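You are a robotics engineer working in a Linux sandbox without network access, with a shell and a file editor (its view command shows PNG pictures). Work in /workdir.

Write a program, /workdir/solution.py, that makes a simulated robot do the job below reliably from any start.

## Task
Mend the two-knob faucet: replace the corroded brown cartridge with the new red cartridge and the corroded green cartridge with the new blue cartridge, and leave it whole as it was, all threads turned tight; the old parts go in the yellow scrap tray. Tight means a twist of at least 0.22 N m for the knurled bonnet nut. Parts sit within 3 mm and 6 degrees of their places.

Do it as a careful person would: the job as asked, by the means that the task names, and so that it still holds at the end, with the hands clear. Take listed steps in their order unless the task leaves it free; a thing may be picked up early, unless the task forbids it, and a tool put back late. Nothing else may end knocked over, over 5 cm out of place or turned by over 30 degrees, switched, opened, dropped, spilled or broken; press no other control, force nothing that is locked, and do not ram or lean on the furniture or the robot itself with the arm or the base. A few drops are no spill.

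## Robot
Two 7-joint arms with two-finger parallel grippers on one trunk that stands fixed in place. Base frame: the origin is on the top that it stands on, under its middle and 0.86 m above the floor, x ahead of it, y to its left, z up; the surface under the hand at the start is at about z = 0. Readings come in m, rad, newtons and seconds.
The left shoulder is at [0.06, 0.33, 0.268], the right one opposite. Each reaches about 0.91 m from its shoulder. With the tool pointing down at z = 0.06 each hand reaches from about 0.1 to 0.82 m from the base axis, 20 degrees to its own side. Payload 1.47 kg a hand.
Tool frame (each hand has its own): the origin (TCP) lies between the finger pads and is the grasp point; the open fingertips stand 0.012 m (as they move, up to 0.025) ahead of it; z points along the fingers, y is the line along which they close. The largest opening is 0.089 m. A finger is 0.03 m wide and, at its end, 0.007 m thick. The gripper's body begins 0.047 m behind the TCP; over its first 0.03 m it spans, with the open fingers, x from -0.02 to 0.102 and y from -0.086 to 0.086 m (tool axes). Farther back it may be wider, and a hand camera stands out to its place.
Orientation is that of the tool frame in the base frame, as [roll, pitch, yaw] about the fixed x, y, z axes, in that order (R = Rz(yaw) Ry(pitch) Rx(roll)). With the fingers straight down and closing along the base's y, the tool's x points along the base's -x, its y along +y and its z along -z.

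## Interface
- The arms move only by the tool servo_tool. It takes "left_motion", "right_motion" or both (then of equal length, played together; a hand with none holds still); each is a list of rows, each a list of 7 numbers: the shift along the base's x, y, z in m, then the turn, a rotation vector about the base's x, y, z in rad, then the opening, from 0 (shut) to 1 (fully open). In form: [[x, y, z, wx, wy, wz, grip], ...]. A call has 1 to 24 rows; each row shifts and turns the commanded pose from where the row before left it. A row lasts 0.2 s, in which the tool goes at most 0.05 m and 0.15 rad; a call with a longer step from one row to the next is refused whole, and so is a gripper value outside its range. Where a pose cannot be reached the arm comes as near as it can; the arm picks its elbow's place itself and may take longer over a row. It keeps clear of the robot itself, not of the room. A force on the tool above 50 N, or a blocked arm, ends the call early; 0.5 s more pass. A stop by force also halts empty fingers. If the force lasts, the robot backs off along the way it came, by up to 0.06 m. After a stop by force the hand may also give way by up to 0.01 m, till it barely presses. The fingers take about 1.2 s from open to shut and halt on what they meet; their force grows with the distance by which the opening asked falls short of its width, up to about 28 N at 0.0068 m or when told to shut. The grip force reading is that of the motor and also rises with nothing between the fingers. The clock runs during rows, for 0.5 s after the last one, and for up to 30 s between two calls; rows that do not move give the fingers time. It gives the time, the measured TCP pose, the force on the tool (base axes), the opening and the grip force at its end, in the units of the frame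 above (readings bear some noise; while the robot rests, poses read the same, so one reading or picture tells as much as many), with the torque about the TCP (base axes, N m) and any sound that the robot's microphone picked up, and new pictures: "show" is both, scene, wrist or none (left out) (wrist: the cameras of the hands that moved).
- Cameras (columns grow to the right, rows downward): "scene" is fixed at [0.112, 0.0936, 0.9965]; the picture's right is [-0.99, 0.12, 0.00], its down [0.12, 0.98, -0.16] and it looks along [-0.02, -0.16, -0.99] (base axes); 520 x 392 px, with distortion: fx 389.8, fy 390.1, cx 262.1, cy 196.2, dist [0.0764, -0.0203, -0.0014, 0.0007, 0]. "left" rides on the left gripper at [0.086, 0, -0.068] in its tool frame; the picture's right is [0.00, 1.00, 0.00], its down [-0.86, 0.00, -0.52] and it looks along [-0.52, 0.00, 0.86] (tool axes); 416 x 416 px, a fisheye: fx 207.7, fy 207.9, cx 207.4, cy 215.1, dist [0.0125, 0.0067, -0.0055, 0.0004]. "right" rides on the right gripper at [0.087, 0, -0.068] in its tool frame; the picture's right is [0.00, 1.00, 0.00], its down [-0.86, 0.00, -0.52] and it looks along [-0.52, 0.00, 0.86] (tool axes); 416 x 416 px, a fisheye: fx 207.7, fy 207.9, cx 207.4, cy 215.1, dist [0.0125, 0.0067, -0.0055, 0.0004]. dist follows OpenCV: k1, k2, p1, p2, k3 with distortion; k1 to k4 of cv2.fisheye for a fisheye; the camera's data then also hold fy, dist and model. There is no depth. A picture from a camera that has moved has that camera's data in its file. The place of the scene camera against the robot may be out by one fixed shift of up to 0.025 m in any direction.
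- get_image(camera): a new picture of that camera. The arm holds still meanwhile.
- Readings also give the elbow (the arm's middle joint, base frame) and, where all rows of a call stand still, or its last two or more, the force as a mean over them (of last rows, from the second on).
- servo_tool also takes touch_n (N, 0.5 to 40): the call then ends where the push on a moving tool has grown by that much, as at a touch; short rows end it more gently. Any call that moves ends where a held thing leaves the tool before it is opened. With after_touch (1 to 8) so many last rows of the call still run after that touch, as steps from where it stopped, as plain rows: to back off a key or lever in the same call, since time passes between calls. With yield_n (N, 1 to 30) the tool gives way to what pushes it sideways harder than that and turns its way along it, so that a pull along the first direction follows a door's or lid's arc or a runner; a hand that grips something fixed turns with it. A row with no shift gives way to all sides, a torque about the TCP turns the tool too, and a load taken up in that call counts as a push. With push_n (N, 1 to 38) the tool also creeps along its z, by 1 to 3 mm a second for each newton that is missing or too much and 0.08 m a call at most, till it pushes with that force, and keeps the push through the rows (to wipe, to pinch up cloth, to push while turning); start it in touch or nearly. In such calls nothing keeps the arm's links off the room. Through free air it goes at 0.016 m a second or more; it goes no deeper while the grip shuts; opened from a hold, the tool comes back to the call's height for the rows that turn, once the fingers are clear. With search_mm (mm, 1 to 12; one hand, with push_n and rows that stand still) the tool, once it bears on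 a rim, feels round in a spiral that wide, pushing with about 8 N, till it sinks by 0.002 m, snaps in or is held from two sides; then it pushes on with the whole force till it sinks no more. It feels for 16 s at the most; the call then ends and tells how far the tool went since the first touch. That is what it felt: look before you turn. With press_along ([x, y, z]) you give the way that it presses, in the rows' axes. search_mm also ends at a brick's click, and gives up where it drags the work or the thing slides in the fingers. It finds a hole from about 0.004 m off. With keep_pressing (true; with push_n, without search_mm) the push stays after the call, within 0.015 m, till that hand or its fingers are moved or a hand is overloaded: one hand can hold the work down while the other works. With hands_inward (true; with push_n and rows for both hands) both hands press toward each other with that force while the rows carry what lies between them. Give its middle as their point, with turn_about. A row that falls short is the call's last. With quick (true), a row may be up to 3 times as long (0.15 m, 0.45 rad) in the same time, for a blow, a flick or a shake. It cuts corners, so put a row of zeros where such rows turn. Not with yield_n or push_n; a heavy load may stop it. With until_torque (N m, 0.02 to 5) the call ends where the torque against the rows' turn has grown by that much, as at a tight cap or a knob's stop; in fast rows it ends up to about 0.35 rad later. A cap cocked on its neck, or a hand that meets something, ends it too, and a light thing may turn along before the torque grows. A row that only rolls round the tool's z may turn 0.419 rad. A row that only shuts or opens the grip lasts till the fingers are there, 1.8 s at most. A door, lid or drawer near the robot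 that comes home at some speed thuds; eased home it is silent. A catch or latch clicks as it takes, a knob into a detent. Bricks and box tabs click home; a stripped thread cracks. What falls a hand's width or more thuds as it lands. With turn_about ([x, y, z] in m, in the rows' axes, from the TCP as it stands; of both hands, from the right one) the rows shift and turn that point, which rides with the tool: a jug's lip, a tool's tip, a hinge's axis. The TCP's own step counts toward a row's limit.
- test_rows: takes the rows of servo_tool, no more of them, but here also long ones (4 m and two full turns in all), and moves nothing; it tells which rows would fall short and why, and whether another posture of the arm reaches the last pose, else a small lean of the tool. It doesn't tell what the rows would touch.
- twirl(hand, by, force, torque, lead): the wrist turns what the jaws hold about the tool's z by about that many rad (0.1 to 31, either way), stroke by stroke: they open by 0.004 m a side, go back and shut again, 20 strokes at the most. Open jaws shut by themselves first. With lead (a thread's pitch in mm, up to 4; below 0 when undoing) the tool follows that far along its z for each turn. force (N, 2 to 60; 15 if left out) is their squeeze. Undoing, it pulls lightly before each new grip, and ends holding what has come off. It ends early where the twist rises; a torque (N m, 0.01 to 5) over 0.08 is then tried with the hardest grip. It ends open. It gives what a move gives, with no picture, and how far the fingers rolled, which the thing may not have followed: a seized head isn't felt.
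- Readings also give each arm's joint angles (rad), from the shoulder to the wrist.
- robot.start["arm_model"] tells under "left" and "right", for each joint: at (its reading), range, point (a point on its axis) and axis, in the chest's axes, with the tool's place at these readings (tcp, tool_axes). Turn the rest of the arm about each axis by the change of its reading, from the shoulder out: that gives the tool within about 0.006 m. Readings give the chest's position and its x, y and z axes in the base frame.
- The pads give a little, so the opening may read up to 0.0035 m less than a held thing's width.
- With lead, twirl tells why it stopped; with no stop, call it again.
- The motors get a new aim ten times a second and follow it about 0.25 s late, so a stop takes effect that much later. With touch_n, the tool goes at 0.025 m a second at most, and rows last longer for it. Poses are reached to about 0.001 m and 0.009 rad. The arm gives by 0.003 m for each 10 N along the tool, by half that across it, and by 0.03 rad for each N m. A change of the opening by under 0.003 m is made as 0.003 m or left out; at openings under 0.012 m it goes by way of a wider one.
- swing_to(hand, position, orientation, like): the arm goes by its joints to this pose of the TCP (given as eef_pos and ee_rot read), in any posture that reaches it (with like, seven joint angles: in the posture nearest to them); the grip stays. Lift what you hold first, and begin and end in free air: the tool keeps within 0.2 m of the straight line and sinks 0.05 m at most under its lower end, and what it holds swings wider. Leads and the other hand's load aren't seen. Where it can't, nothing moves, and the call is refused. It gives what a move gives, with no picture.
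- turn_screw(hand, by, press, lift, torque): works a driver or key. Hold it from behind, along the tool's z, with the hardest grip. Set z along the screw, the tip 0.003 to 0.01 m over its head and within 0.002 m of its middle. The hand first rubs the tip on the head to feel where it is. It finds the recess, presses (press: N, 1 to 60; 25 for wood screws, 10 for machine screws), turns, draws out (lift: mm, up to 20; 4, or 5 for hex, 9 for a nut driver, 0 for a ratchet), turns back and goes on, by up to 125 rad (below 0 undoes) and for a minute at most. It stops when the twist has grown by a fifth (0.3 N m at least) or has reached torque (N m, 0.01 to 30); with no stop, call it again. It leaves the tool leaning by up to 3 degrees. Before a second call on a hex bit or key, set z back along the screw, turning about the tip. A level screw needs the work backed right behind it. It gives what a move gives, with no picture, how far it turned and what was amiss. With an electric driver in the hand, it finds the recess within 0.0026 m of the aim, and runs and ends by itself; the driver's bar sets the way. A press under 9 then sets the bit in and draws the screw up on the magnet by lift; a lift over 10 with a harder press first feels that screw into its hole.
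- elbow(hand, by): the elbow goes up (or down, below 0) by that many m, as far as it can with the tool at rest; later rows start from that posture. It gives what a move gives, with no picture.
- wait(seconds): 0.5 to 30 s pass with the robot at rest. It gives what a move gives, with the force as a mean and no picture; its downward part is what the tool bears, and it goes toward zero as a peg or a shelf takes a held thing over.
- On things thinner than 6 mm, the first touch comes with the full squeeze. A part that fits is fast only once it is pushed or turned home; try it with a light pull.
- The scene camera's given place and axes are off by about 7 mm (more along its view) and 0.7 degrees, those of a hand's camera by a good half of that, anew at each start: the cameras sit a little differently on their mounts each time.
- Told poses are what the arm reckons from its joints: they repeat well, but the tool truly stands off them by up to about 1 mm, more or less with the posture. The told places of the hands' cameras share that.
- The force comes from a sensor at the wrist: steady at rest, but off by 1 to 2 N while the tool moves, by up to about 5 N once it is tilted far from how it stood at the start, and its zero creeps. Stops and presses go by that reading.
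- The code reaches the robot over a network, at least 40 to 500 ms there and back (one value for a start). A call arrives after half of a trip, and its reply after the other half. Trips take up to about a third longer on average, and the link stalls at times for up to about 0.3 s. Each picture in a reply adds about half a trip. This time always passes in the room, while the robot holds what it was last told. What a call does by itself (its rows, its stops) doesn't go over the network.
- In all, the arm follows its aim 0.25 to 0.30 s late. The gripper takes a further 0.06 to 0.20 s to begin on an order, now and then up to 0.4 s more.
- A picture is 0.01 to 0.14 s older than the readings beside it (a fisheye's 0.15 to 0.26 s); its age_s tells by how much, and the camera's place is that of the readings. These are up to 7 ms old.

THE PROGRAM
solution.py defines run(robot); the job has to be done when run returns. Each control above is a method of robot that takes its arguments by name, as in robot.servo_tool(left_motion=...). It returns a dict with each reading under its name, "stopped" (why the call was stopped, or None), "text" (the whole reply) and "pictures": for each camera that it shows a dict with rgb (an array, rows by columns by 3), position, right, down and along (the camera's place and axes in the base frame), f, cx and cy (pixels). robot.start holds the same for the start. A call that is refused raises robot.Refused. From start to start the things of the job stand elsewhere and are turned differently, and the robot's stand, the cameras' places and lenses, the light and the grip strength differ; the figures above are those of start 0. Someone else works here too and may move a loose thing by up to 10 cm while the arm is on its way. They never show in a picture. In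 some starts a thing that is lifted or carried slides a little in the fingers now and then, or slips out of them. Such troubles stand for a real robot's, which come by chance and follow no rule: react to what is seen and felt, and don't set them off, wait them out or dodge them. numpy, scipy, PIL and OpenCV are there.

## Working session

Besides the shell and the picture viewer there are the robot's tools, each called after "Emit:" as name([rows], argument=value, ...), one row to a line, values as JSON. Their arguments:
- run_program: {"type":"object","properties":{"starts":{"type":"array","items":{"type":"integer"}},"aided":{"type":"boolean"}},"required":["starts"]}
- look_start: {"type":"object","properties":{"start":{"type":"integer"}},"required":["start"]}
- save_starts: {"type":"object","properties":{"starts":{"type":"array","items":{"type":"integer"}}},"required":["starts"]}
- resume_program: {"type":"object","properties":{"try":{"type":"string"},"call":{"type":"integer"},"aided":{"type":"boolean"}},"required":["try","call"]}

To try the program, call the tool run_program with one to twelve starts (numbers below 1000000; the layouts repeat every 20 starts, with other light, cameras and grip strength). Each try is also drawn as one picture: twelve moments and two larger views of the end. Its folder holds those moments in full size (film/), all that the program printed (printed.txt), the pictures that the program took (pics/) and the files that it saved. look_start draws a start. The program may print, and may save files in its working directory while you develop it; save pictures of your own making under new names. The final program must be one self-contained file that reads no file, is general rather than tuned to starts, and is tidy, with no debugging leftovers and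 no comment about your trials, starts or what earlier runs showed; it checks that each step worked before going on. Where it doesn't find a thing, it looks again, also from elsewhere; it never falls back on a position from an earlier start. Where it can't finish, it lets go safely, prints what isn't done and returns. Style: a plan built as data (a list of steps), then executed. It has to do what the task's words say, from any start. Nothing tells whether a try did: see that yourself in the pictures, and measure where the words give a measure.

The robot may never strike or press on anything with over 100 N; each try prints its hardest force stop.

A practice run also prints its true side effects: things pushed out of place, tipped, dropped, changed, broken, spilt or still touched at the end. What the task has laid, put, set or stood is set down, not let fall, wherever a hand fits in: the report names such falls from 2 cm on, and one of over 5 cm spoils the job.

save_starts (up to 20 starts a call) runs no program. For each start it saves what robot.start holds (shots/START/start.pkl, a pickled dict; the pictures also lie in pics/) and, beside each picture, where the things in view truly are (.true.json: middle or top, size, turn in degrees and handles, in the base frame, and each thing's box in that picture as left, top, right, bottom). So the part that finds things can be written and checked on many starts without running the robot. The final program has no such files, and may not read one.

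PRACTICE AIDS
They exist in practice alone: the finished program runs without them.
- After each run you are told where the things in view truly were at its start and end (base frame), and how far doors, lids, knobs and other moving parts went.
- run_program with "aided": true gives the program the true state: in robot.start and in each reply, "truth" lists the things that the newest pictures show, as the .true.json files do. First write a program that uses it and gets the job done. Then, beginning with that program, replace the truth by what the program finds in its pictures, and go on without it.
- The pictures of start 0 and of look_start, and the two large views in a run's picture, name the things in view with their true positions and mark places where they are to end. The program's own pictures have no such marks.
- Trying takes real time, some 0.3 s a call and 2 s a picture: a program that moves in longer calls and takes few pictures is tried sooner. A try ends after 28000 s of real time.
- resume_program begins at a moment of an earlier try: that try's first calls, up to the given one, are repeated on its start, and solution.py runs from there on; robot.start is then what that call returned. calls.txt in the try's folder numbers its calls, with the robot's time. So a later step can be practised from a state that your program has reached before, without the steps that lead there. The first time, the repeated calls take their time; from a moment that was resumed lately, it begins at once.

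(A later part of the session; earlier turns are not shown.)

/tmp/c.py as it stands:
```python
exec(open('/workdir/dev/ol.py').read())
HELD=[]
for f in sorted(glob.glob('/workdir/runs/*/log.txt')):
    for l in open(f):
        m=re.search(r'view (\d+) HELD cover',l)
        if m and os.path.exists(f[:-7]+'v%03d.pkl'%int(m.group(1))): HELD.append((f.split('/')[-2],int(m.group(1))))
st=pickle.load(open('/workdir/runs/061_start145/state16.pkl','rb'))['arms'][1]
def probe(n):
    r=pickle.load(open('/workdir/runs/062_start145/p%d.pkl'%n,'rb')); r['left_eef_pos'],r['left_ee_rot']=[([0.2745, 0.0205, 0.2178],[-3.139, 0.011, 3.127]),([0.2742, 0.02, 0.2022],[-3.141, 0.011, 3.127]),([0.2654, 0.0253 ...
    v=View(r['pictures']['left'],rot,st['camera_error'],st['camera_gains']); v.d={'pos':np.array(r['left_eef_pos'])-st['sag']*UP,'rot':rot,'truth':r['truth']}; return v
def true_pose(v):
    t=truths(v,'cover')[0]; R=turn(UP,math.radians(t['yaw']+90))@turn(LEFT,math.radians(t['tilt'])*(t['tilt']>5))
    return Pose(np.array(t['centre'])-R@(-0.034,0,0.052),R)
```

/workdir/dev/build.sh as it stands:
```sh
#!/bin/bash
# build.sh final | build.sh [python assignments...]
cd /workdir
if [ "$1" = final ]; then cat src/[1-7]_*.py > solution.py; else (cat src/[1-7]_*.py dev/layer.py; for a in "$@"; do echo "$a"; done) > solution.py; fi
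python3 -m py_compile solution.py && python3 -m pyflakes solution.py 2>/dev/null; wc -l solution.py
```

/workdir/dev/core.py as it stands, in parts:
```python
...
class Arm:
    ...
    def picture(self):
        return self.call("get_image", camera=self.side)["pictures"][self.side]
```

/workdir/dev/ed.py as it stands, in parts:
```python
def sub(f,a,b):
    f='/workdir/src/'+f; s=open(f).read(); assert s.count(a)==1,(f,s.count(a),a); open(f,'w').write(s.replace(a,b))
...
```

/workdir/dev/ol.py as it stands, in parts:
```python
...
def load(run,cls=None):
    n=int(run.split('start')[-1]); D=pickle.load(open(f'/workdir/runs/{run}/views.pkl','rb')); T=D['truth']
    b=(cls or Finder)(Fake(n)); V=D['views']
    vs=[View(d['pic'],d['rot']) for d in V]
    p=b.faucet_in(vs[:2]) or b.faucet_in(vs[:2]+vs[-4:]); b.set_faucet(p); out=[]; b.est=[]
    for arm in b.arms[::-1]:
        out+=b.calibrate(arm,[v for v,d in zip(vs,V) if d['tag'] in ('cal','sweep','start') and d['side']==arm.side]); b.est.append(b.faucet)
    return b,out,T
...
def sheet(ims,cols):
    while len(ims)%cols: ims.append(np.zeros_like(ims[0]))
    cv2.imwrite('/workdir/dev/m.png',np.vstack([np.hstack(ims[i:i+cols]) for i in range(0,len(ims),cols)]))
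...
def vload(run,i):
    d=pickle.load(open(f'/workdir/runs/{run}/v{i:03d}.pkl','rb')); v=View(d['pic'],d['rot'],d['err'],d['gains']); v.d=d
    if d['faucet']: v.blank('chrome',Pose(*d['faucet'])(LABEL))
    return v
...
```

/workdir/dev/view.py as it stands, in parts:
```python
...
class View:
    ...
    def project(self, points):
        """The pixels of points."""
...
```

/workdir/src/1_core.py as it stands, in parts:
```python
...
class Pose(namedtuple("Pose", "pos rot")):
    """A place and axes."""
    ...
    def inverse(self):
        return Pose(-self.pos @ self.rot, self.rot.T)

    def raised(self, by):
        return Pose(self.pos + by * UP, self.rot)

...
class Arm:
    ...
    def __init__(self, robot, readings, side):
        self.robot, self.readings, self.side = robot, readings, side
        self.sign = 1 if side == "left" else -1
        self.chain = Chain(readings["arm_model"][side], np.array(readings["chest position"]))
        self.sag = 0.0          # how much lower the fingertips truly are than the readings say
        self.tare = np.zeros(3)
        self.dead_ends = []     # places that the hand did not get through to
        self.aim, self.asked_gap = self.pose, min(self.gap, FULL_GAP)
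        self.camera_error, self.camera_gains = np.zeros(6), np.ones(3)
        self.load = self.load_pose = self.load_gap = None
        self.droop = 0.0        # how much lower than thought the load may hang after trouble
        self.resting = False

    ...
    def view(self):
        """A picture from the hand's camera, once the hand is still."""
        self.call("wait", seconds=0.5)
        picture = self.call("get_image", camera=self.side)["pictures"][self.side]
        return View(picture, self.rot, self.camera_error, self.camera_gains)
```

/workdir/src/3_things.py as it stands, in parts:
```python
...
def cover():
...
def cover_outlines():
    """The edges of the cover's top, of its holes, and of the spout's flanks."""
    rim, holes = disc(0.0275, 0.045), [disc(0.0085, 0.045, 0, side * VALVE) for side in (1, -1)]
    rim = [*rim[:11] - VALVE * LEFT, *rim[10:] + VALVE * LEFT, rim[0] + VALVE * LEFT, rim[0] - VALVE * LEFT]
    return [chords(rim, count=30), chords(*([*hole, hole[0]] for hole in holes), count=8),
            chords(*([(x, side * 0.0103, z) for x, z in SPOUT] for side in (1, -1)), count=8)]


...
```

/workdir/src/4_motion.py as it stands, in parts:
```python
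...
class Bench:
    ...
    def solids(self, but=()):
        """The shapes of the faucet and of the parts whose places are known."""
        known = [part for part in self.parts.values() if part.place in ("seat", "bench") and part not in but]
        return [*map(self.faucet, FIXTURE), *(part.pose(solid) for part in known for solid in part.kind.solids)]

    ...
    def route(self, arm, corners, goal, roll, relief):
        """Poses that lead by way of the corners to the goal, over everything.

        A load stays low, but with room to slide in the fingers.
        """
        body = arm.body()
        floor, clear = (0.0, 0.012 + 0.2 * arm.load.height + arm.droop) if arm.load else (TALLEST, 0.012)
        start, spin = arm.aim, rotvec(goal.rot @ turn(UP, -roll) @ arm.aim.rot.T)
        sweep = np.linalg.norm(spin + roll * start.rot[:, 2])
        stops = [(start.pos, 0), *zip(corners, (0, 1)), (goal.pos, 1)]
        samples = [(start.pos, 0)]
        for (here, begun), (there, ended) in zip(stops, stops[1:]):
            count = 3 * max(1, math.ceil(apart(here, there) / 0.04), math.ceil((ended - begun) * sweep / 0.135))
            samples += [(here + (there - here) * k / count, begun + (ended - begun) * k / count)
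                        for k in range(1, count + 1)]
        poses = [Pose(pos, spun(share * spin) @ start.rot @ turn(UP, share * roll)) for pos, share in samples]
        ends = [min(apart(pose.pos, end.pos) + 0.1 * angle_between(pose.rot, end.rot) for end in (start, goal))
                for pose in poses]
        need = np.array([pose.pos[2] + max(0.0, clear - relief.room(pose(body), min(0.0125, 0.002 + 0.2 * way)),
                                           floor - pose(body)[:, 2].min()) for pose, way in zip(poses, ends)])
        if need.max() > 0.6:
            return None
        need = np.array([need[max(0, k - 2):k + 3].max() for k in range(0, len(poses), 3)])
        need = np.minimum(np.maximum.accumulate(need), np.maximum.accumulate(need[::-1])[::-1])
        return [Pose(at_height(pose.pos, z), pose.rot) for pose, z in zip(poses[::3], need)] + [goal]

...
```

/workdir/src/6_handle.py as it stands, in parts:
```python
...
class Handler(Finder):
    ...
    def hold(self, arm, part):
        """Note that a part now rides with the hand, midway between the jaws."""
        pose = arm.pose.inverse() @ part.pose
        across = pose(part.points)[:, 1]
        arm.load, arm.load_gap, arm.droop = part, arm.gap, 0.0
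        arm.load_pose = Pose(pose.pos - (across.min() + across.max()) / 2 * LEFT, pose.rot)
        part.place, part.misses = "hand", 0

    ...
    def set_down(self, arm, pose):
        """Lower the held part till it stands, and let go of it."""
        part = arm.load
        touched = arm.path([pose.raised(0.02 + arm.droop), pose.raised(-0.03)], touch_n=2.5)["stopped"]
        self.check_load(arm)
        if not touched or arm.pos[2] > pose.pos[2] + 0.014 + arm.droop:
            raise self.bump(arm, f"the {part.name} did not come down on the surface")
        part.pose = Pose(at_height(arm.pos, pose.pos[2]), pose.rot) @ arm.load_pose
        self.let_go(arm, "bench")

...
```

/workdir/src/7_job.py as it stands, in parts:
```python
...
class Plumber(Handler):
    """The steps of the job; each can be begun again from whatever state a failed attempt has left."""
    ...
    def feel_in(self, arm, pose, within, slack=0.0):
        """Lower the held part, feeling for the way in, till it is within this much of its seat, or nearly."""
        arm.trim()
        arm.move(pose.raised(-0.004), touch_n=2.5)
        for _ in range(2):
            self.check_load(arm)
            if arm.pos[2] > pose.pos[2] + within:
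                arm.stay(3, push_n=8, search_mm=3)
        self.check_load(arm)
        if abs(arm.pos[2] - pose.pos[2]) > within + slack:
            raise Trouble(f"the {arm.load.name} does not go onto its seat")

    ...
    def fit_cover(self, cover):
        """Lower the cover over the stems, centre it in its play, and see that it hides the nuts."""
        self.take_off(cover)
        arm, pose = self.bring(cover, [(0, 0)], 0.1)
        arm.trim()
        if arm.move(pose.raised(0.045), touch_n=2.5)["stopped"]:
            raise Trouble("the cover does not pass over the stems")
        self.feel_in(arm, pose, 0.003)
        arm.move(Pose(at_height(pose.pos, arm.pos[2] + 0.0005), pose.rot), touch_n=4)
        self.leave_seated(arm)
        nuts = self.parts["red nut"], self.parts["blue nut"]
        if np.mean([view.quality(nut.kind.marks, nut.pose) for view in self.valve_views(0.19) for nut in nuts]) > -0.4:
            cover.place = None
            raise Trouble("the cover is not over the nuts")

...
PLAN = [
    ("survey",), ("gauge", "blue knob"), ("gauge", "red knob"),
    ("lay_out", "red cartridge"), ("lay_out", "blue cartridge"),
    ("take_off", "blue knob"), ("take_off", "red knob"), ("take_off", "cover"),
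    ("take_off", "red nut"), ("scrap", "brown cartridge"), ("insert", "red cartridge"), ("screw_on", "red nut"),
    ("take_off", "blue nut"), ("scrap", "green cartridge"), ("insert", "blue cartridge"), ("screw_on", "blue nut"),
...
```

```bash
cd /workdir; head -70 runs/063_start145/log.txt | cut -c1-230
```

```text
===== ('fit_cover', 'cover') calls 909 t 1499.6 real 11:47:54
> fit_cover cover cpu1
   view 1 HELD cover [0.252 0.02  0.178] tilt 0 ERR [ 9.3 -1.9  7.4] ttilt 26 tyaw -92.0
   #912 l t1503  1 {'touch_n': 2.5} [0.2738 0.0209 0.2013] j7 -2.19  F [-0.3, 0.4, -1.5] Tz -0.01 g 0.0211 stopped in row 1 (left hand): TOUCH 
   TROUBLE the cover does not pass over the stems
> back_off  cpu1
> fit_cover cover cpu1
  > take_off cover cpu1
    > park cover cpu1
       #914 l t1506  5  [0.2193 0.1192 0.242 ] j0.9 -0.8 -0.0 2.6 -0.0 1.3 -2.2  F [0.3, -0.2, -1.7] Tz -0.01 g 0.0211  
       #915 l t1510  3 {'touch_n': 8} [0.2017 0.1518 0.1539] j7 -2.23  F [0.5, -0.3, -1.3] Tz -0.01 g 0.0211  
       view 2 HELD cover [0.18  0.152 0.115] tilt 0 ERR [12.8 -3.4  2.7] ttilt 35 tyaw -93.0
      > set_down left  cpu1
         #918 l t1514  3 {'touch_n': 2.5} [0.2016 0.1518 0.1354] j7 -2.23  F [-0.1, -0.3, -1.7] Tz -0.02 g 0.0208 stopped in row 2 (left hand): TOUCH 
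         #919 l t1516  1  [0.2017 0.1517 0.1355] j7 -2.23  F [0.1, -0.4, 0.4] Tz -0.01 g 0.0455  
         #920 l t1517  3  [0.2014 0.1512 0.1806] j7 -2.22  F [0.2, 0.1, 0.8] Tz -0.02 g 0.0455  
      > confirm left cover cpu1
         view 3 
      < confirm (False, 'q -0.70', '[0.18  0.151 0.064] tilt 0 ERR [ 96.6 -41.7  31. ] ttilt 50 tyaw -108.0')
      > locate cover cpu1
         #923 l t1526 swing_to 1  [0.2133 0.1512 0.2408] j0.8 -0.9 0.1 2.7 0.0 1.3 2.4 OFF 0.07 F [0.6, 0.1, 0.3] Tz -0.02 g 0.0455  
         #925 l t1527  1  [0.2143 0.1515 0.2394] j7 2.35  F [-0.3, -0.1, 0.7] Tz -0.02 g 0.0455  
         view 4 
         #928 l t1535 swing_to 1  [0.2135 0.1508 0.2403] j0.9 -0.9 -0.0 2.7 -0.0 1.3 -2.3 OFF 0.02 F [0.3, -0.2, 0.7] Tz -0.02 g 0.0455  
         #930 l t1536  1  [0.2138 0.1522 0.2404] j7 -2.27  F [0.5, -0.2, 0.5] Tz -0.02 g 0.0455  
         view 5 
         #933 l t1541 swing_to 1  [0.2138 0.1512 0.2399] j0.9 -0.9 -0.0 2.7 -0.0 1.3 -0.7 OFF 0.01 F [0.1, 0.1, 0.7] Tz -0.01 g 0.0455  
         #935 l t1542  1  [0.2138 0.1513 0.2399] j7 -0.68  F [0.0, -0.1, 0.7] Tz 0.0 g 0.0455  
         view 6 
        > ranked cover  cpu2
        < ranked []
         #938 l t1551 swing_to 1  [0.3769 0.3422 0.2704] j-0.0 -0.6 -0.0 2.4 -0.0 1.3 -2.4 OFF 0.01 F [0.1, -0.2, 0.7] Tz -0.01 g 0.0455  
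         #940 l t1552  1  [0.3766 0.3418 0.2702] j7 -2.39  F [0.0, -0.3, 0.4] Tz -0.01 g 0.0455  
         view 7 
         #943 l t1556 swing_to 1  [0.227  0.3413 0.2702] j-0.1 -1.2 -0.0 2.7 -0.0 1.6 -2.4 OFF 0.01 F [0.1, 0.1, 0.5] Tz 0.0 g 0.0455  
         #945 l t1557  1  [0.226  0.3413 0.2703] j7 -2.42  F [0.4, -0.1, 1.0] Tz -0.01 g 0.0455  
         view 8 
         #948 l t1561 swing_to 1  [0.2275 0.1321 0.2699] j0.9 -0.8 -0.0 2.6 -0.0 1.4 -2.3 OFF 0.01 F [0.1, -0.2, 0.8] Tz 0.0 g 0.0455  
         #950 l t1563  1  [0.2286 0.131  0.2698] j7 -2.27  F [0.0, -0.2, 1.1] Tz 0.0 g 0.0455  
         view 9 
         #953 l t1566 swing_to 1  [0.378  0.1325 0.2701] j0.6 -0.3 -0.0 2.3 -0.0 1.2 -2.6 OFF 0.01 F [0.1, -0.1, 0.8] Tz -0.01 g 0.0455  
         #955 l t1567  1  [0.378  0.1325 0.27  ] j7 -2.58  F [0.4, -0.1, 0.4] Tz -0.02 g 0.0455  
         view 10 
         #958 l t1571 swing_to 1  [ 0.3786 -0.0881  0.2694] j0.9 0.2 0.0 1.7 -0.0 1.3 -2.2 OFF 0.05 F [-0.1, 0.1, 0.7] Tz -0.01 g 0.0455  
         #960 l t1572  1  [ 0.3791 -0.0871  0.2709] j7 -2.22  F [0.3, 0.0, 0.3] Tz -0.01 g 0.0455  
         view 11 
         #963 l t1576 swing_to 1  [ 0.2296 -0.0889  0.2693] j1.0 -0.1 0.2 2.0 0.0 1.2 -2.0 OFF 0.20 F [-0.1, -0.2, 0.6] Tz 0.01 g 0.0455  
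         #965 l t1578  1  [ 0.2284 -0.0879  0.2703] j7 -1.97  F [-0.1, 0.0, 0.9] Tz 0.0 g 0.0455  
         view 12 
         #968 l t1582 swing_to 1  [0.2799 0.2413 0.2852] j0.4 -0.9 -0.0 2.6 -0.0 1.4 -2.3 OFF 0.02 F [-0.2, -0.2, 0.9] Tz -0.01 g 0.0455  
         #969 l t1584 swing_to 1  [0.3253 0.3973 0.2946] j-0.2 -0.7 -0.0 2.5 -0.0 1.4 -2.5 OFF 0.00 F [0.2, 0.2, 0.5] Tz -0.01 g 0.0455  
         #970 l t1586 swing_to 1  [0.2603 0.569  0.3004] j-0.8 -0.6 -0.0 2.4 -0.0 1.4 -2.6 OFF 0.06 F [0.0, 0.1, 0.6] Tz -0.01 g 0.0455  
         #972 l t1588  1  [0.2589 0.5711 0.2993] j7 -2.60  F [0.3, -0.1, 0.7] Tz -0.01 g 0.0455  
         #973 r t1590 swing_to 1  [ 0.2297 -0.2988  0.2698] j0.2 -1.1 -0.0 2.7 -0.0 1.6 -2.1 OFF 0.04 F [-0.4, -1.2, -0.1] Tz -0.01 g 0.0521  
         #975 r t1592  1  [ 0.23   -0.299   0.2699] j7 -2.15  F [-0.4, -1.1, -0.1] Tz -0.02 g 0.0888  
         view 13 
         #978 r t1596 swing_to 1  [ 0.3801 -0.2979  0.2701] j0.1 -0.5 -0.0 2.4 -0.0 1.3 -2.2 OFF 0.03 F [-0.5, -0.8, 0.1] Tz -0.02 g 0.0888  
         #980 r t1597  1  [ 0.38   -0.2979  0.2702] j7 -2.24  F [-0.6, -0.7, -0.2] Tz -0.02 g 0.0888  
         view 14 
        > ranked cover  cpu7
        < ranked []
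         #983 r t1605 swing_to 1  [ 0.3532 -0.4505  0.2847] j-0.3 -0.6 -0.0 2.4 -0.0 1.3 -2.4 OFF 0.04 F [-0.1, -0.9, -0.1] Tz -0.01 g 0.0888  
         #984 r t1607 swing_to 1  [ 0.2599 -0.5705  0.2995] j-0.8 -0.6 -0.1 2.4 -0.0 1.4 -2.6 OFF 0.06 F [-0.7, -0.7, -0.1] Tz -0.01 g 0.0888  
         #986 r t1608  1  [ 0.2598 -0.5696  0.3005] j7 -2.59  F [-0.5, -0.9, -0.1] Tz -0.01 g 0.0888  
         #987 l t1611 swing_to 1  [0.3763 0.3418 0.2697] j-0.0 -0.6 -0.0 2.4 -0.0 1.3 -1.6 OFF 0.02 F [0.3, 0.0, 0.7] Tz -0.01 g 0.0455  
         #989 l t1612  1  [0.3763 0.3422 0.2708] j7 -1.58  F [-0.1, -0.3, 0.9] Tz -0.01 g 0.0455  
         view 15 
         #992 l t1615 swing_to 1  [0.2266 0.3413 0.2704] j-0.0 -1.2 -0.0 2.7 -0.0 1.6 -1.6 OFF 0.03 F [-0.3, -0.1, 0.8] Tz -0.02 g 0.0455  
         #994 l t1617  1  [0.2266 0.3413 0.2693] j7 -1.58  F [0.0, -0.3, 1.3] Tz -0.02 g 0.0455  
         view 16 
```

View /workdir/runs/063_start145/film.png

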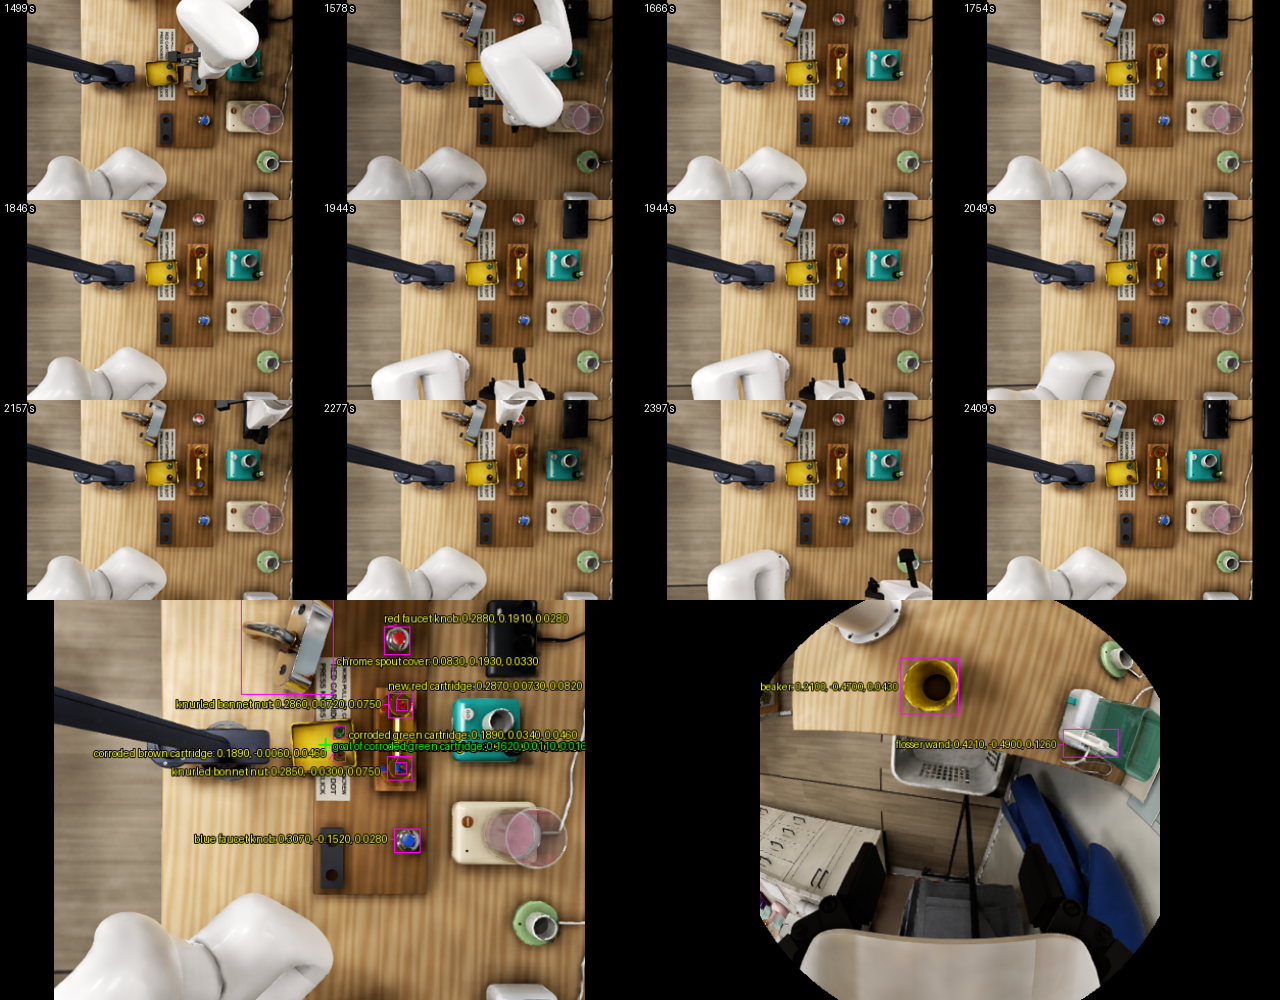

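```bash
cd /workdir; cat > /tmp/h.py <<'E'
exec(open('/tmp/c.py').read())
C=cover(); ims=[]
vs=[probe(0),probe(1),vload('063_start145',1),vload('063_start145',2)]+[vload(*HELD[i]) for i in (20,30)]
for v in vs:
    P=true_pose(v); T=Pose(v.d['pos'],v.d['rot'])
    rel=P.inverse()@T
    print('tilt %.0f'%math.degrees(P.tilt),'tcp in cover',rel.pos,'tips',rel((0.015,0,0.025))[[0,2]],rel((-0.015,0,0.025))[[0,2]],'low',P(np.vstack(C.solids[:1]))[:,2].min()-T.pos[2])
    im=cv2.resize(np.clip(v.picture['rgb']*v.gains,0,255).astype(np.uint8)[:,:,::-1],None,fx=1,fy=1)
    for o in cover_outlines():
        for a,b in v.project(P(o)): cv2.line(im,tuple(map(int,a)),tuple(map(int,b)),(0,255,0),1)
    ims.append(im)
sheet(ims,3)
for n in range(3):
    r=pickle.load(open('/workdir/runs/062_start145/p%d.pkl'%n,'rb')); print([ (k,r[k]) for k in r if 'torque' in k or 'force' in k])
E
python3 /tmp/h.py; cat runs/062_start145/printed.txt | cut -c1-250 | head -40
```

```text
tilt 26 tcp in cover [-0.0262 -0.0004  0.1078] tips [-0.0284  0.0788] [-0.0015  0.0922] low -0.12045575580008706
tilt 35 tcp in cover [-0.0301 -0.0012  0.1062] tips [-0.0277  0.0772] [-0.0033  0.0946] low -0.12002949700361903
tilt 26 tcp in cover [-0.0262 -0.0003  0.1074] tips [-0.0284  0.0783] [-0.0016  0.0918] low -0.12005575580008708
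tilt 35 tcp in cover [-0.0292 -0.0012  0.1062] tips [-0.0269  0.0771] [-0.0025  0.0946] low -0.11952949700361903
tilt 0 tcp in cover [-0.0126 -0.0001  0.0915] tips [0.0025 0.0665] [-0.0275  0.0665] low -0.0915
tilt 0 tcp in cover [-0.0107 -0.0005  0.0898] tips [-0.0257  0.0648] [0.0043 0.0648] low -0.08979999999999999
[]
[]
[]
start [0.2745, 0.0205, 0.2178] [-3.139, 0.011, 3.127] [-1.4, -0.5, -0.5] [0.09, 0.13, 0.08] 0.0208 28.0 None
[('new red cartridge', [0.287, 0.073, 0.082], -45.0, 0, [0.052, 0.112]), ('new blue cartridge', [0.286, -0.03, 0.082], -117.0, 0, [0.052, 0.112]), ('chrome spout cover', [0.243, 0.022, 0.171], -92.0, 26, [0.094, 0.248]), ('faucet body', [0.286, 0.021
touch [0.2742, 0.02, 0.2022] [-3.141, 0.011, 3.127] [-0.2, 0.3, -1.9] [-0.06, -0.1, -0.01] 0.0208 28.5 stopped in row 1 (left hand): the force on the tool changed by as much as was asked; the commanded pose now lies on the row's line, as far along as
[('new red cartridge', [0.287, 0.073, 0.082], -45.0, 0, [0.052, 0.112]), ('new blue cartridge', [0.286, -0.03, 0.082], -117.0, 0, [0.052, 0.112]), ('chrome spout cover', [0.24, 0.023, 0.16], -93.0, 35, [0.077, 0.242]), ('faucet body', [0.286, 0.021, 
search [0.2654, 0.0253, 0.1226] [3.135, -0.127, -3.119] [1.3, 0.2, 1.4] [-0.08, -0.01, 0.05] 0.0208 28.5 None
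force: 0.1
right_joint angles: [-0.813, -0.576, -0.044, 2.358, -0.031, 1.356, -2.585]
right_elbow: [-0.0209, -0.2481, 0.542]
left joints allow a turn about the tool's z of: [0.698, -5.411]
the left tool went since the first touch: [-0.0085, 0.0054, -0.0717]
chest position: [-0.0001, 0.0001, 0.2679]
chest axes: [[1.0, 0.0, 0.0], [0.0, 1.0, 0.0], [0.0, 0.0, 1.0]]
stops so far: 1, the hardest at 50 N
[('new red cartridge', [0.287, 0.073, 0.082], -45.0, 1, [0.052, 0.112]), ('new blue cartridge', [0.286, -0.03, 0.082], -117.0, 0, [0.052, 0.112]), ('chrome spout cover', [0.222, 0.026, 0.094], -91.0, 56, [0.012, 0.176]), ('faucet body', [0.286, 0.021
```

View /workdir/dev/m.png

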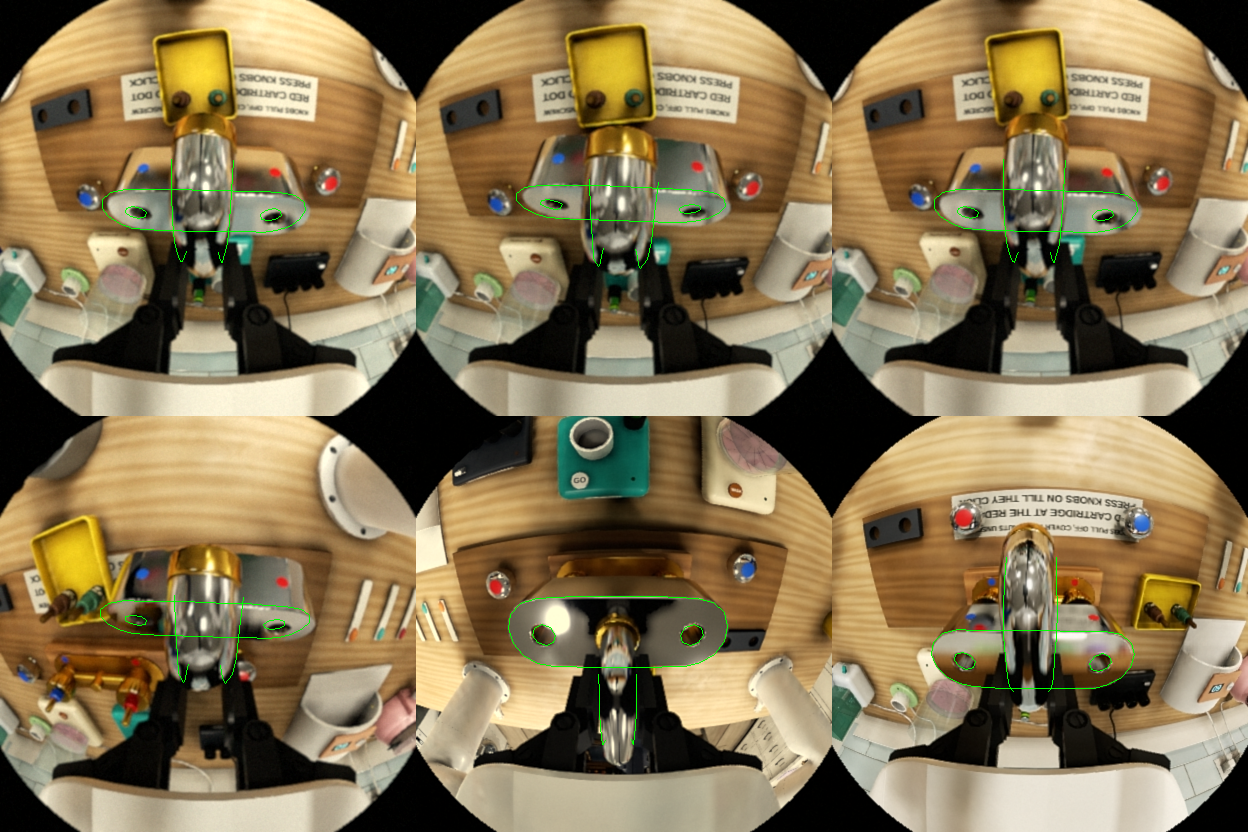

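```bash
cd /workdir; cat > /tmp/g.py <<'E'
exec(open('/workdir/dev/ed.py').read())
sub('1_core.py','# how much lower than thought the load may hang after trouble','# how far the load may have slid down in the fingers')
sub('4_motion.py','(0.0, 0.012 + 0.2 * arm.load.height + arm.droop)','(0.0, 0.012 + arm.droop)')
sub('6_handle.py','part, arm.gap, 0.0\n','part, arm.gap, 0.15 * part.height\n')
sub('6_handle.py','0.014 + arm.droop:','0.012 + arm.droop:')
sub('7_job.py','if abs(arm.pos[2] - pose.pos[2]) > within + slack:','if not -within < arm.pos[2] - pose.pos[2] < within + slack:')
sub('7_job.py','[(0, 0)], 0.1)','[(0, 0)], 0.085)')
sub('7_job.py','self.feel_in(arm, pose, 0.003)','self.feel_in(arm, pose, 0.003, slack=0.019)')
E
python3 /tmp/g.py; cat > /tmp/hook.py <<'E'
_la, _hold = Plumber.lower_around, Plumber.hold
def lower_around(self, arm, part, pose):
    return _la(self, arm, part, pose.raised(0.018 * (part.name == 'cover')))
def hold(self, arm, part):
    if part.name == 'cover': part.pose = part.pose.raised(0.018)
    return _hold(self, arm, part)
Plumber.lower_around, Plumber.hold = lower_around, hold
_sd = Plumber.set_down
def set_down(self, arm, pose):
    if arm.load.name == 'cover': arm.view()
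    return _sd(self, arm, pose)
Plumber.set_down = set_down
STEPS = PLAN[:3] + PLAN[5:8] + [PLAN[16], PLAN[22]]
E
dev/build.sh "$(cat /tmp/hook.py)"
```

```text
2073 solution.py
```

Emit:
run_program(starts=[145,142], aided=true)

```text
start 145: the program ran to its end; ended at 592 s after 400 calls; force stops 0; side effects: none; picture: runs/064_start145/film.png
truly, at the start (base frame, m): new red cartridge middle [0.243, -0.296, 0.01], turned 8.0 degrees; new blue cartridge middle [0.22, -0.14, 0.042], turned -144.0 degrees; chrome spout cover middle [0.251, 0.02, 0.096], turned -90.0 degrees; red faucet knob middle [0.285, 0.071, 0.106], turned -90.0 degrees; blue faucet knob middle [0.285, -0.031, 0.106], turned -90.0 degrees; scrap top [0.161, 0.01, 0.016], turned 6.0 degrees; brush washer key middle [0.41, -0.12, 0.038], slid to -0.0 (shut 0.0, open 0.003); brush washer middle [0.463, -0.14, 0.073], turned -90.0 degrees; shaker cradle middle [0.455, 0.048, 0.049], turned to -0.0 degrees (shut 0.0, open 8.0); shaker start key middle [0.41, 0.065, 0.035], slid to -0.0 (shut 0.0, open 0.003); brush washer plug middle [0.676, 0.16, 0.192], turned -90.0 degrees; faucet body middle [0.285, 0.02, 0.045], turned -90.0 degrees; toothbrush dock plug middle [0.676, -0.24, 0.192], turned -90.0 degrees; battery charger plug middle [0.676, 0.22, 0.192], turned -90.0 degrees; rechargeable battery middle [0.486, 0.004, 0.058], turned 0.0 degrees; charger switch middle [0.465, 0.24, 0.027], turned to -0.0 degrees (shut 0.0, open 50.0)
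truly, at the end (base frame, m): new red cartridge middle [0.243, -0.296, 0.01], turned 8.0 degrees; new blue cartridge middle [0.221, -0.14, 0.042], turned -144.0 degrees; chrome spout cover middle [0.253, 0.021, 0.096], turned -89.0 degrees; red faucet knob middle [0.288, 0.189, 0.028], turned -90.0 degrees; blue faucet knob middle [0.308, -0.15, 0.028], turned -90.0 degrees; corroded brown cartridge middle [0.285, 0.072, 0.082], turned -90.0 degrees; corroded green cartridge middle [0.287, -0.03, 0.082], turned -89.0 degrees; scrap top [0.162, 0.01, 0.016], turned 5.0 degrees; flosser wand middle [0.421, -0.49, 0.126], turned -90.0 degrees; beaker middle [0.21, -0.47, 0.043], turned 0.0 degrees; nail lamp timer key middle [0.448, 0.438, 0.086], slid to -0.0 (shut 0.0, open 0.003); wax pot middle [0.5, 0.624, 0.089], turned -90.0 degrees; gel nail swatch middle [0.222, 0.42, 0.004], turned 0.0 degrees; flosser switch middle [0.442, -0.435, 0.038], turned to -0.0 degrees (shut 0.0, open 50.0); wax warmer middle [0.497, 0.64, 0.057], turned -90.0 degrees; gel nail swatch middle [0.222, 0.36, 0.004], turned 0.0 degrees
truly, parts that move: brush washer key slides from 0 (shut) to 3 (open) mm: -0 at the start, -0 to -0 on the way, -0 at the end; shaker cradle turns from 0 (shut) to 8 (open) degrees: -0 at the start, -0 to -0 on the way, -0 at the end; shaker start key slides from 0 (shut) to 3 (open) mm: -0 at the start, -0 to -0 on the way, -0 at the end; charger switch turns from 0 (shut) to 50 (open) degrees: -0 at the start, -0 to -0 on the way, -0 at the end; flosser switch turns from 0 (shut) to 50 (open) degrees: -0 at the start, -0 to -0 on the way, -0 at the end; nail lamp timer key slides from 0 (shut) to 3 (open) mm: -0 at the start, -0 to -0 on the way, -0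 at the end; wax warmer lid turns from 0 (shut) to 105 (open) degrees: -0 at the start, -0 to -0 on the way, -0 at the end; wax warmer dial turns from 0 (shut) to 200 (open) degrees: 0 at the start, 0 to 0 on the way, 0 at the end
The faucet is mended.

start 142: the program ran to its end; ended at 862 s after 535 calls; force stops 0; side effects: none; picture: runs/064_start142/film.png
truly, at the start (base frame, m): new red cartridge middle [0.223, -0.198, 0.042], turned 151.0 degrees; new blue cartridge middle [0.13, -0.163, 0.03], turned 102.0 degrees; chrome spout cover middle [0.251, 0.07, 0.096], turned -90.0 degrees; red faucet knob middle [0.285, 0.121, 0.106], turned -90.0 degrees; blue faucet knob middle [0.285, 0.019, 0.106], turned -90.0 degrees; scrap top [0.259, 0.217, 0.016], turned -7.0 degrees; brush washer key middle [0.41, -0.07, 0.038], slid to -0.0 (shut 0.0, open 0.003); rechargeable battery middle [0.486, 0.054, 0.058], turned 0.0 degrees; shaker start key middle [0.41, 0.115, 0.035], slid to -0.0 (shut 0.0, open 0.003); brush washer middle [0.463, -0.09, 0.073], turned -90.0 degrees; faucet body middle [0.285, 0.07, 0.045], turned -90.0 degrees; shaker cradle middle [0.455, 0.098, 0.049], turned to -0.0 degrees (shut 0.0, open 8.0); yellow scrap tray middle [0.259, 0.217, 0.023], turned -7.0 degrees; toothbrush dock plug middle [0.676, -0.19, 0.192], turned -90.0 degrees; charger switch middle [0.465, 0.29, 0.027], turned to -0.0 degrees (shut 0.0, open 50.0); polish shaker middle [0.448, 0.09, 0.03], turned -90.0 degrees
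truly, at the end (base frame, m): new red cartridge middle [0.223, -0.198, 0.042], turned 151.0 degrees; new blue cartridge middle [0.13, -0.163, 0.03], turned 102.0 degrees; chrome spout cover middle [0.251, 0.067, 0.096], turned -90.0 degrees; knurled bonnet nut middle [0.285, 0.12, 0.075], turned -90.0 degrees; knurled bonnet nut middle [0.285, 0.018, 0.075], turned -90.0 degrees; red faucet knob middle [0.181, -0.01, 0.028], turned 60.0 degrees; blue faucet knob middle [0.288, -0.101, 0.028], turned -90.0 degrees; corroded brown cartridge middle [0.285, 0.119, 0.082], turned -89.0 degrees; corroded green cartridge middle [0.285, 0.017, 0.082], turned -90.0 degrees; scrap top [0.259, 0.217, 0.016], turned -7.0 degrees; nail lamp timer key middle [0.448, 0.488, 0.086], slid to -0.0 (shut 0.0, open 0.003); flosser wand middle [0.421, -0.44, 0.126], turned -90.0 degrees; gel nail swatch middle [0.222, 0.53, 0.004], turned 0.0 degrees; beaker middle [0.21, -0.42, 0.043], turned 0.0 degrees; gel nail swatch middle [0.222, 0.47, 0.004], turned 0.0 degrees; wax warmer dial middle [0.408, 0.69, 0.034], turned to 0.0 degrees (shut 0.0, open 200.0)
truly, parts that move: brush washer key slides from 0 (shut) to 3 (open) mm: -0 at the start, -0 to -0 on the way, -0 at the end; shaker start key slides from 0 (shut) to 3 (open) mm: -0 at the start, -0 to -0 on the way, -0 at the end; shaker cradle turns from 0 (shut) to 8 (open) degrees: -0 at the start, -0 to -0 on the way, -0 at the end; charger switch turns from 0 (shut) to 50 (open) degrees: -0 at the start, -0 to -0 on the way, -0 at the end; flosser switch turns from 0 (shut) to 50 (open) degrees: -0 at the start, -0 to -0 on the way, -0 at the end; nail lamp timer key slides from 0 (shut) to 3 (open) mm: -0 at the start,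 -0 to -0 on the way, -0 at the end; wax warmer lid turns from 0 (shut) to 105 (open) degrees: -0 at the start, -0 to -0 on the way, -0 at the end; wax warmer dial turns from 0 (shut) to 200 (open) degrees: 0 at the start, 0 to 0 on the way, 0 at the end
fit_cover cover: the cover does not pass over the stems
The faucet is mended.
```

```bash
cd /workdir; for r in 145 142; do echo "#### $r"; sed -n "/take_off', 'cover/,\$p" runs/064_start$r/log.txt | grep -v "swing_to\|view [0-9]* $" | grep "HELD\|touch_n\|search\|TROUBLE\|confirm (\|=====\|< locate\|SLIDE\|FAUCET" | cut -c1-200; done
```

```text
#### 145
===== ('take_off', 'cover') calls 328 t 462.2 real 12:20:48
       #337 l t474  1 {'touch_n': 5} [0.2736 0.019  0.153 ] j7 0.95  F [0.3, 0.1, -0.1] Tz 0.0 g 0.0452  
     #343 l t487  3 {'touch_n': 8} [0.1985 0.1476 0.1434] j7 0.93  F [0.1, 0.8, -2.2] Tz 0.01 g 0.0208  
     view 38 HELD cover [0.177 0.148 0.105] tilt 0 ERR [-0.4  0.8 17.8] ttilt 0 tyaw -90.0
       #346 l t490  3 {'touch_n': 2.5} [0.199  0.147  0.1209] j7 0.93  F [0.2, 0.3, -2.1] Tz -0.02 g 0.0208 stopped in row 2 (left hand): TOUCH 
    < confirm (True, 'q 0.68', '[0.18  0.149 0.064] tilt 0 ERR [1.6 1.9 0. ] ttilt 0 tyaw -90.0')
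===== ('fit_cover', 'cover') calls 350 t 494.6 real 12:21:37
         #363 l t513  1 {'touch_n': 8} [0.2016 0.1483 0.1482] j7 -2.22  F [0.1, 0.5, 0.0] Tz -0.01 g 0.0446  
        < confirm (True, 'q 0.54', '[0.178 0.149 0.064] tilt 0 ERR [-0.1  2.2  0. ] ttilt 0 tyaw -90.0')
           #369 l t520  1 {'touch_n': 5} [0.1999 0.1489 0.1209] j7 -2.23  F [-0.1, 0.9, -0.3] Tz 0.0 g 0.0446  
   #376 l t530  2 {'touch_n': 2.5} [0.2758 0.021  0.181 ] j7 -2.18  F [0.0, 0.7, -2.5] Tz 0.0 g 0.0208  
   view 43 HELD cover [0.254 0.021 0.142] tilt 0 ERR [ 0.9 -0.1 17.8] ttilt 0 tyaw -90.0
   FAUCET [0.2876 0.021  0.    ] yaw 0.004 ERR [1.6 1. ] tyaw -90.0
     #380 l t535  2 {'touch_n': 2.5} [0.2755 0.0209 0.1531] j7 -2.18  F [-0.1, 0.5, -2.5] Tz -0.01 g 0.0208 stopped in row 2 (left hand): TOUCH 
     #381 l t553  3 {'push_n': 8, 'search_mm': 3} [0.2757 0.0217 0.1511] j7 -2.20  F [-1.7, 2.2, 4.9] Tz 0.01 g 0.0208  ['the left tool went since the first touch: [-0.0002, 0.0013, -0.0021]']
     #382 l t570  3 {'push_n': 8, 'search_mm': 3} [0.2744 0.0208 0.15  ] j7 -2.13  F [-5.5, 4.3, 8.1] Tz -0.22 g 0.0211  ['the left tool went since the first touch: [-0.0013, -0.0007, -0.0009]']
   #383 l t571  1 {'touch_n': 4} [0.2759 0.0213 0.1502] j7 -2.17  F [-2.1, 1.2, 2.7] Tz -0.08 g 0.0208 stopped in row 1 (left hand): TOUCH 
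===== ('withdraw',) calls 395 t 584.0 real 12:25:21
#### 142
===== ('take_off', 'cover') calls 349 t 528.6 real 12:22:05
       #360 l t543  1 {'touch_n': 5} [0.2732 0.0698 0.1534] j7 -2.26  F [-0.4, -0.3, -0.2] Tz -0.01 g 0.0452  
     #367 l t566  24 {'touch_n': 8} [ 0.2916 -0.2387  0.1318] j1.1 0.6 0.1 1.5 -0.1 1.0 2.8  F [-0.1, 0.0, -2.5] Tz -0.01 g 0.0208  
     view 38 HELD cover [ 0.292 -0.217  0.093] tilt 0 ERR [ 1.8  1.4 17.6] ttilt 0 tyaw 180.0
       #370 l t570  3 {'touch_n': 2.5} [ 0.2913 -0.2394  0.1095] j7 2.81  F [-0.3, 0.1, -2.5] Tz -0.01 g 0.0208 stopped in row 2 (left hand): TOUCH 
    < confirm (True, 'q 0.69', '[ 0.291 -0.219  0.052] tilt 0 ERR [ 1.   0.2 -0. ] ttilt 0 tyaw 179.0')
===== ('fit_cover', 'cover') calls 374 t 574.3 real 12:23:16
         #396 r t608  1 {'touch_n': 8} [ 0.2909 -0.2409  0.1356] j7 -1.20  F [0.7, -0.1, -0.2] Tz -0.01 g 0.0456  
        < confirm (False, 'q -0.70', '[ 0.291 -0.219  0.052] tilt 0 ERR [37.  49.2 22. ] ttilt 47 tyaw -167.0')
        < locate [ 0.255 -0.269  0.029] tilt 49 ERR [ 0.6 -1.  -0.8] ttilt 47 tyaw -167.0
         #433 r t668  2 {'touch_n': 8} [ 0.2515 -0.255   0.1171] j7 2.66  F [0.9, -0.2, 0.4] Tz -0.09 g 0.0456  
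        < confirm (True, 'q 0.45', '[ 0.254 -0.268  0.029] tilt 49 ERR [ 0.1 -0.3 -0.8] ttilt 47 tyaw -167.0')
           #439 r t675  1 {'touch_n': 5} [ 0.2508 -0.2546  0.0897] j7 2.73  F [0.7, -0.5, -0.1] Tz -0.07 g 0.0456  
   #446 r t688  2 {'touch_n': 2.5} [0.2741 0.07   0.1865] j7 1.07  F [0.6, -0.4, -2.0] Tz -0.01 g 0.0208 stopped in row 2 (right hand): TOUCH 
   TROUBLE the cover does not pass over the stems
       #449 r t702  9 {'touch_n': 8} [ 0.2907 -0.2383  0.1411] j0.5 -0.7 -0.1 2.9 -0.1 1.0 2.0  F [1.0, -0.4, -1.6] Tz 0.0 g 0.0208  
       view 50 HELD cover [ 0.291 -0.216  0.102] tilt 0 ERR [ -0.4 -12.2  12.2] ttilt 1 tyaw 180.0
         #452 r t707  3 {'touch_n': 2.5} [ 0.2908 -0.2386  0.103 ] j7 2.00  F [0.6, -0.3, -2.1] Tz 0.0 g 0.0208 stopped in row 3 (right hand): TOUCH 
      < confirm (False, 'q 0.02', '[ 0.291 -0.217  0.052] tilt 0 ERR [ -0.4 -11.5  -0. ] ttilt 0 tyaw -180.0')
      < locate [ 0.292 -0.204  0.052] tilt 0 ERR [0.7 0.9 0. ] ttilt 0 tyaw -180.0
         #497 r t776  1 {'touch_n': 8} [ 0.2913 -0.2266  0.1367] j7 -1.15  F [1.0, -0.3, 0.5] Tz 0.0 g 0.0456  
        < confirm (True, 'q 0.66', '[ 0.292 -0.204  0.052] tilt 0 ERR [0.6 1.  0. ] ttilt 0 tyaw -180.0')
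           #503 r t784  1 {'touch_n': 5} [ 0.2908 -0.2263  0.1093] j7 -1.14  F [0.6, -0.4, 0.7] Tz 0.0 g 0.0456  
   #512 r t799  2 {'touch_n': 2.5} [0.2737 0.07   0.1796] j7 -2.07  F [0.7, -0.5, -2.1] Tz 0.0 g 0.0208  
   view 58 HELD cover [0.252 0.07  0.141] tilt 0 ERR [-0.7 -0.5 17.4] ttilt 0 tyaw -89.0
   FAUCET [0.2863 0.0699 0.    ] yaw 0.007 ERR [ 0.3 -0.1] tyaw -90.0
     #515 r t803  2 {'touch_n': 2.5} [0.2739 0.0702 0.1524] j7 -2.06  F [0.9, -0.4, -2.0] Tz 0.0 g 0.0208 stopped in row 2 (right hand): TOUCH 
     #516 r t821  3 {'push_n': 8, 'search_mm': 3} [0.2686 0.0671 0.1514] j7 -2.05  F [2.1, 5.7, 6.3] Tz 0.2 g 0.0212  ['the right tool went since the first touch: [-0.0052, -0.0036, -0.0009]']
     #517 r t838  3 {'push_n': 8, 'search_mm': 3} [0.2715 0.0677 0.15  ] j7 -2.06  F [-3.4, 10.1, 4.4] Tz -0.14 g 0.0208  ['the right tool went since the first touch: [0.0029, 0.0004, -0.0017]']
   #518 r t840  1 {'touch_n': 4} [0.2714 0.0676 0.1501] j7 -2.06  F [1.0, 1.5, -1.7] Tz -0.03 g 0.0208 stopped in row 1 (right hand): TOUCH 
===== ('withdraw',) calls 530 t 853.4 real 12:30:03
```

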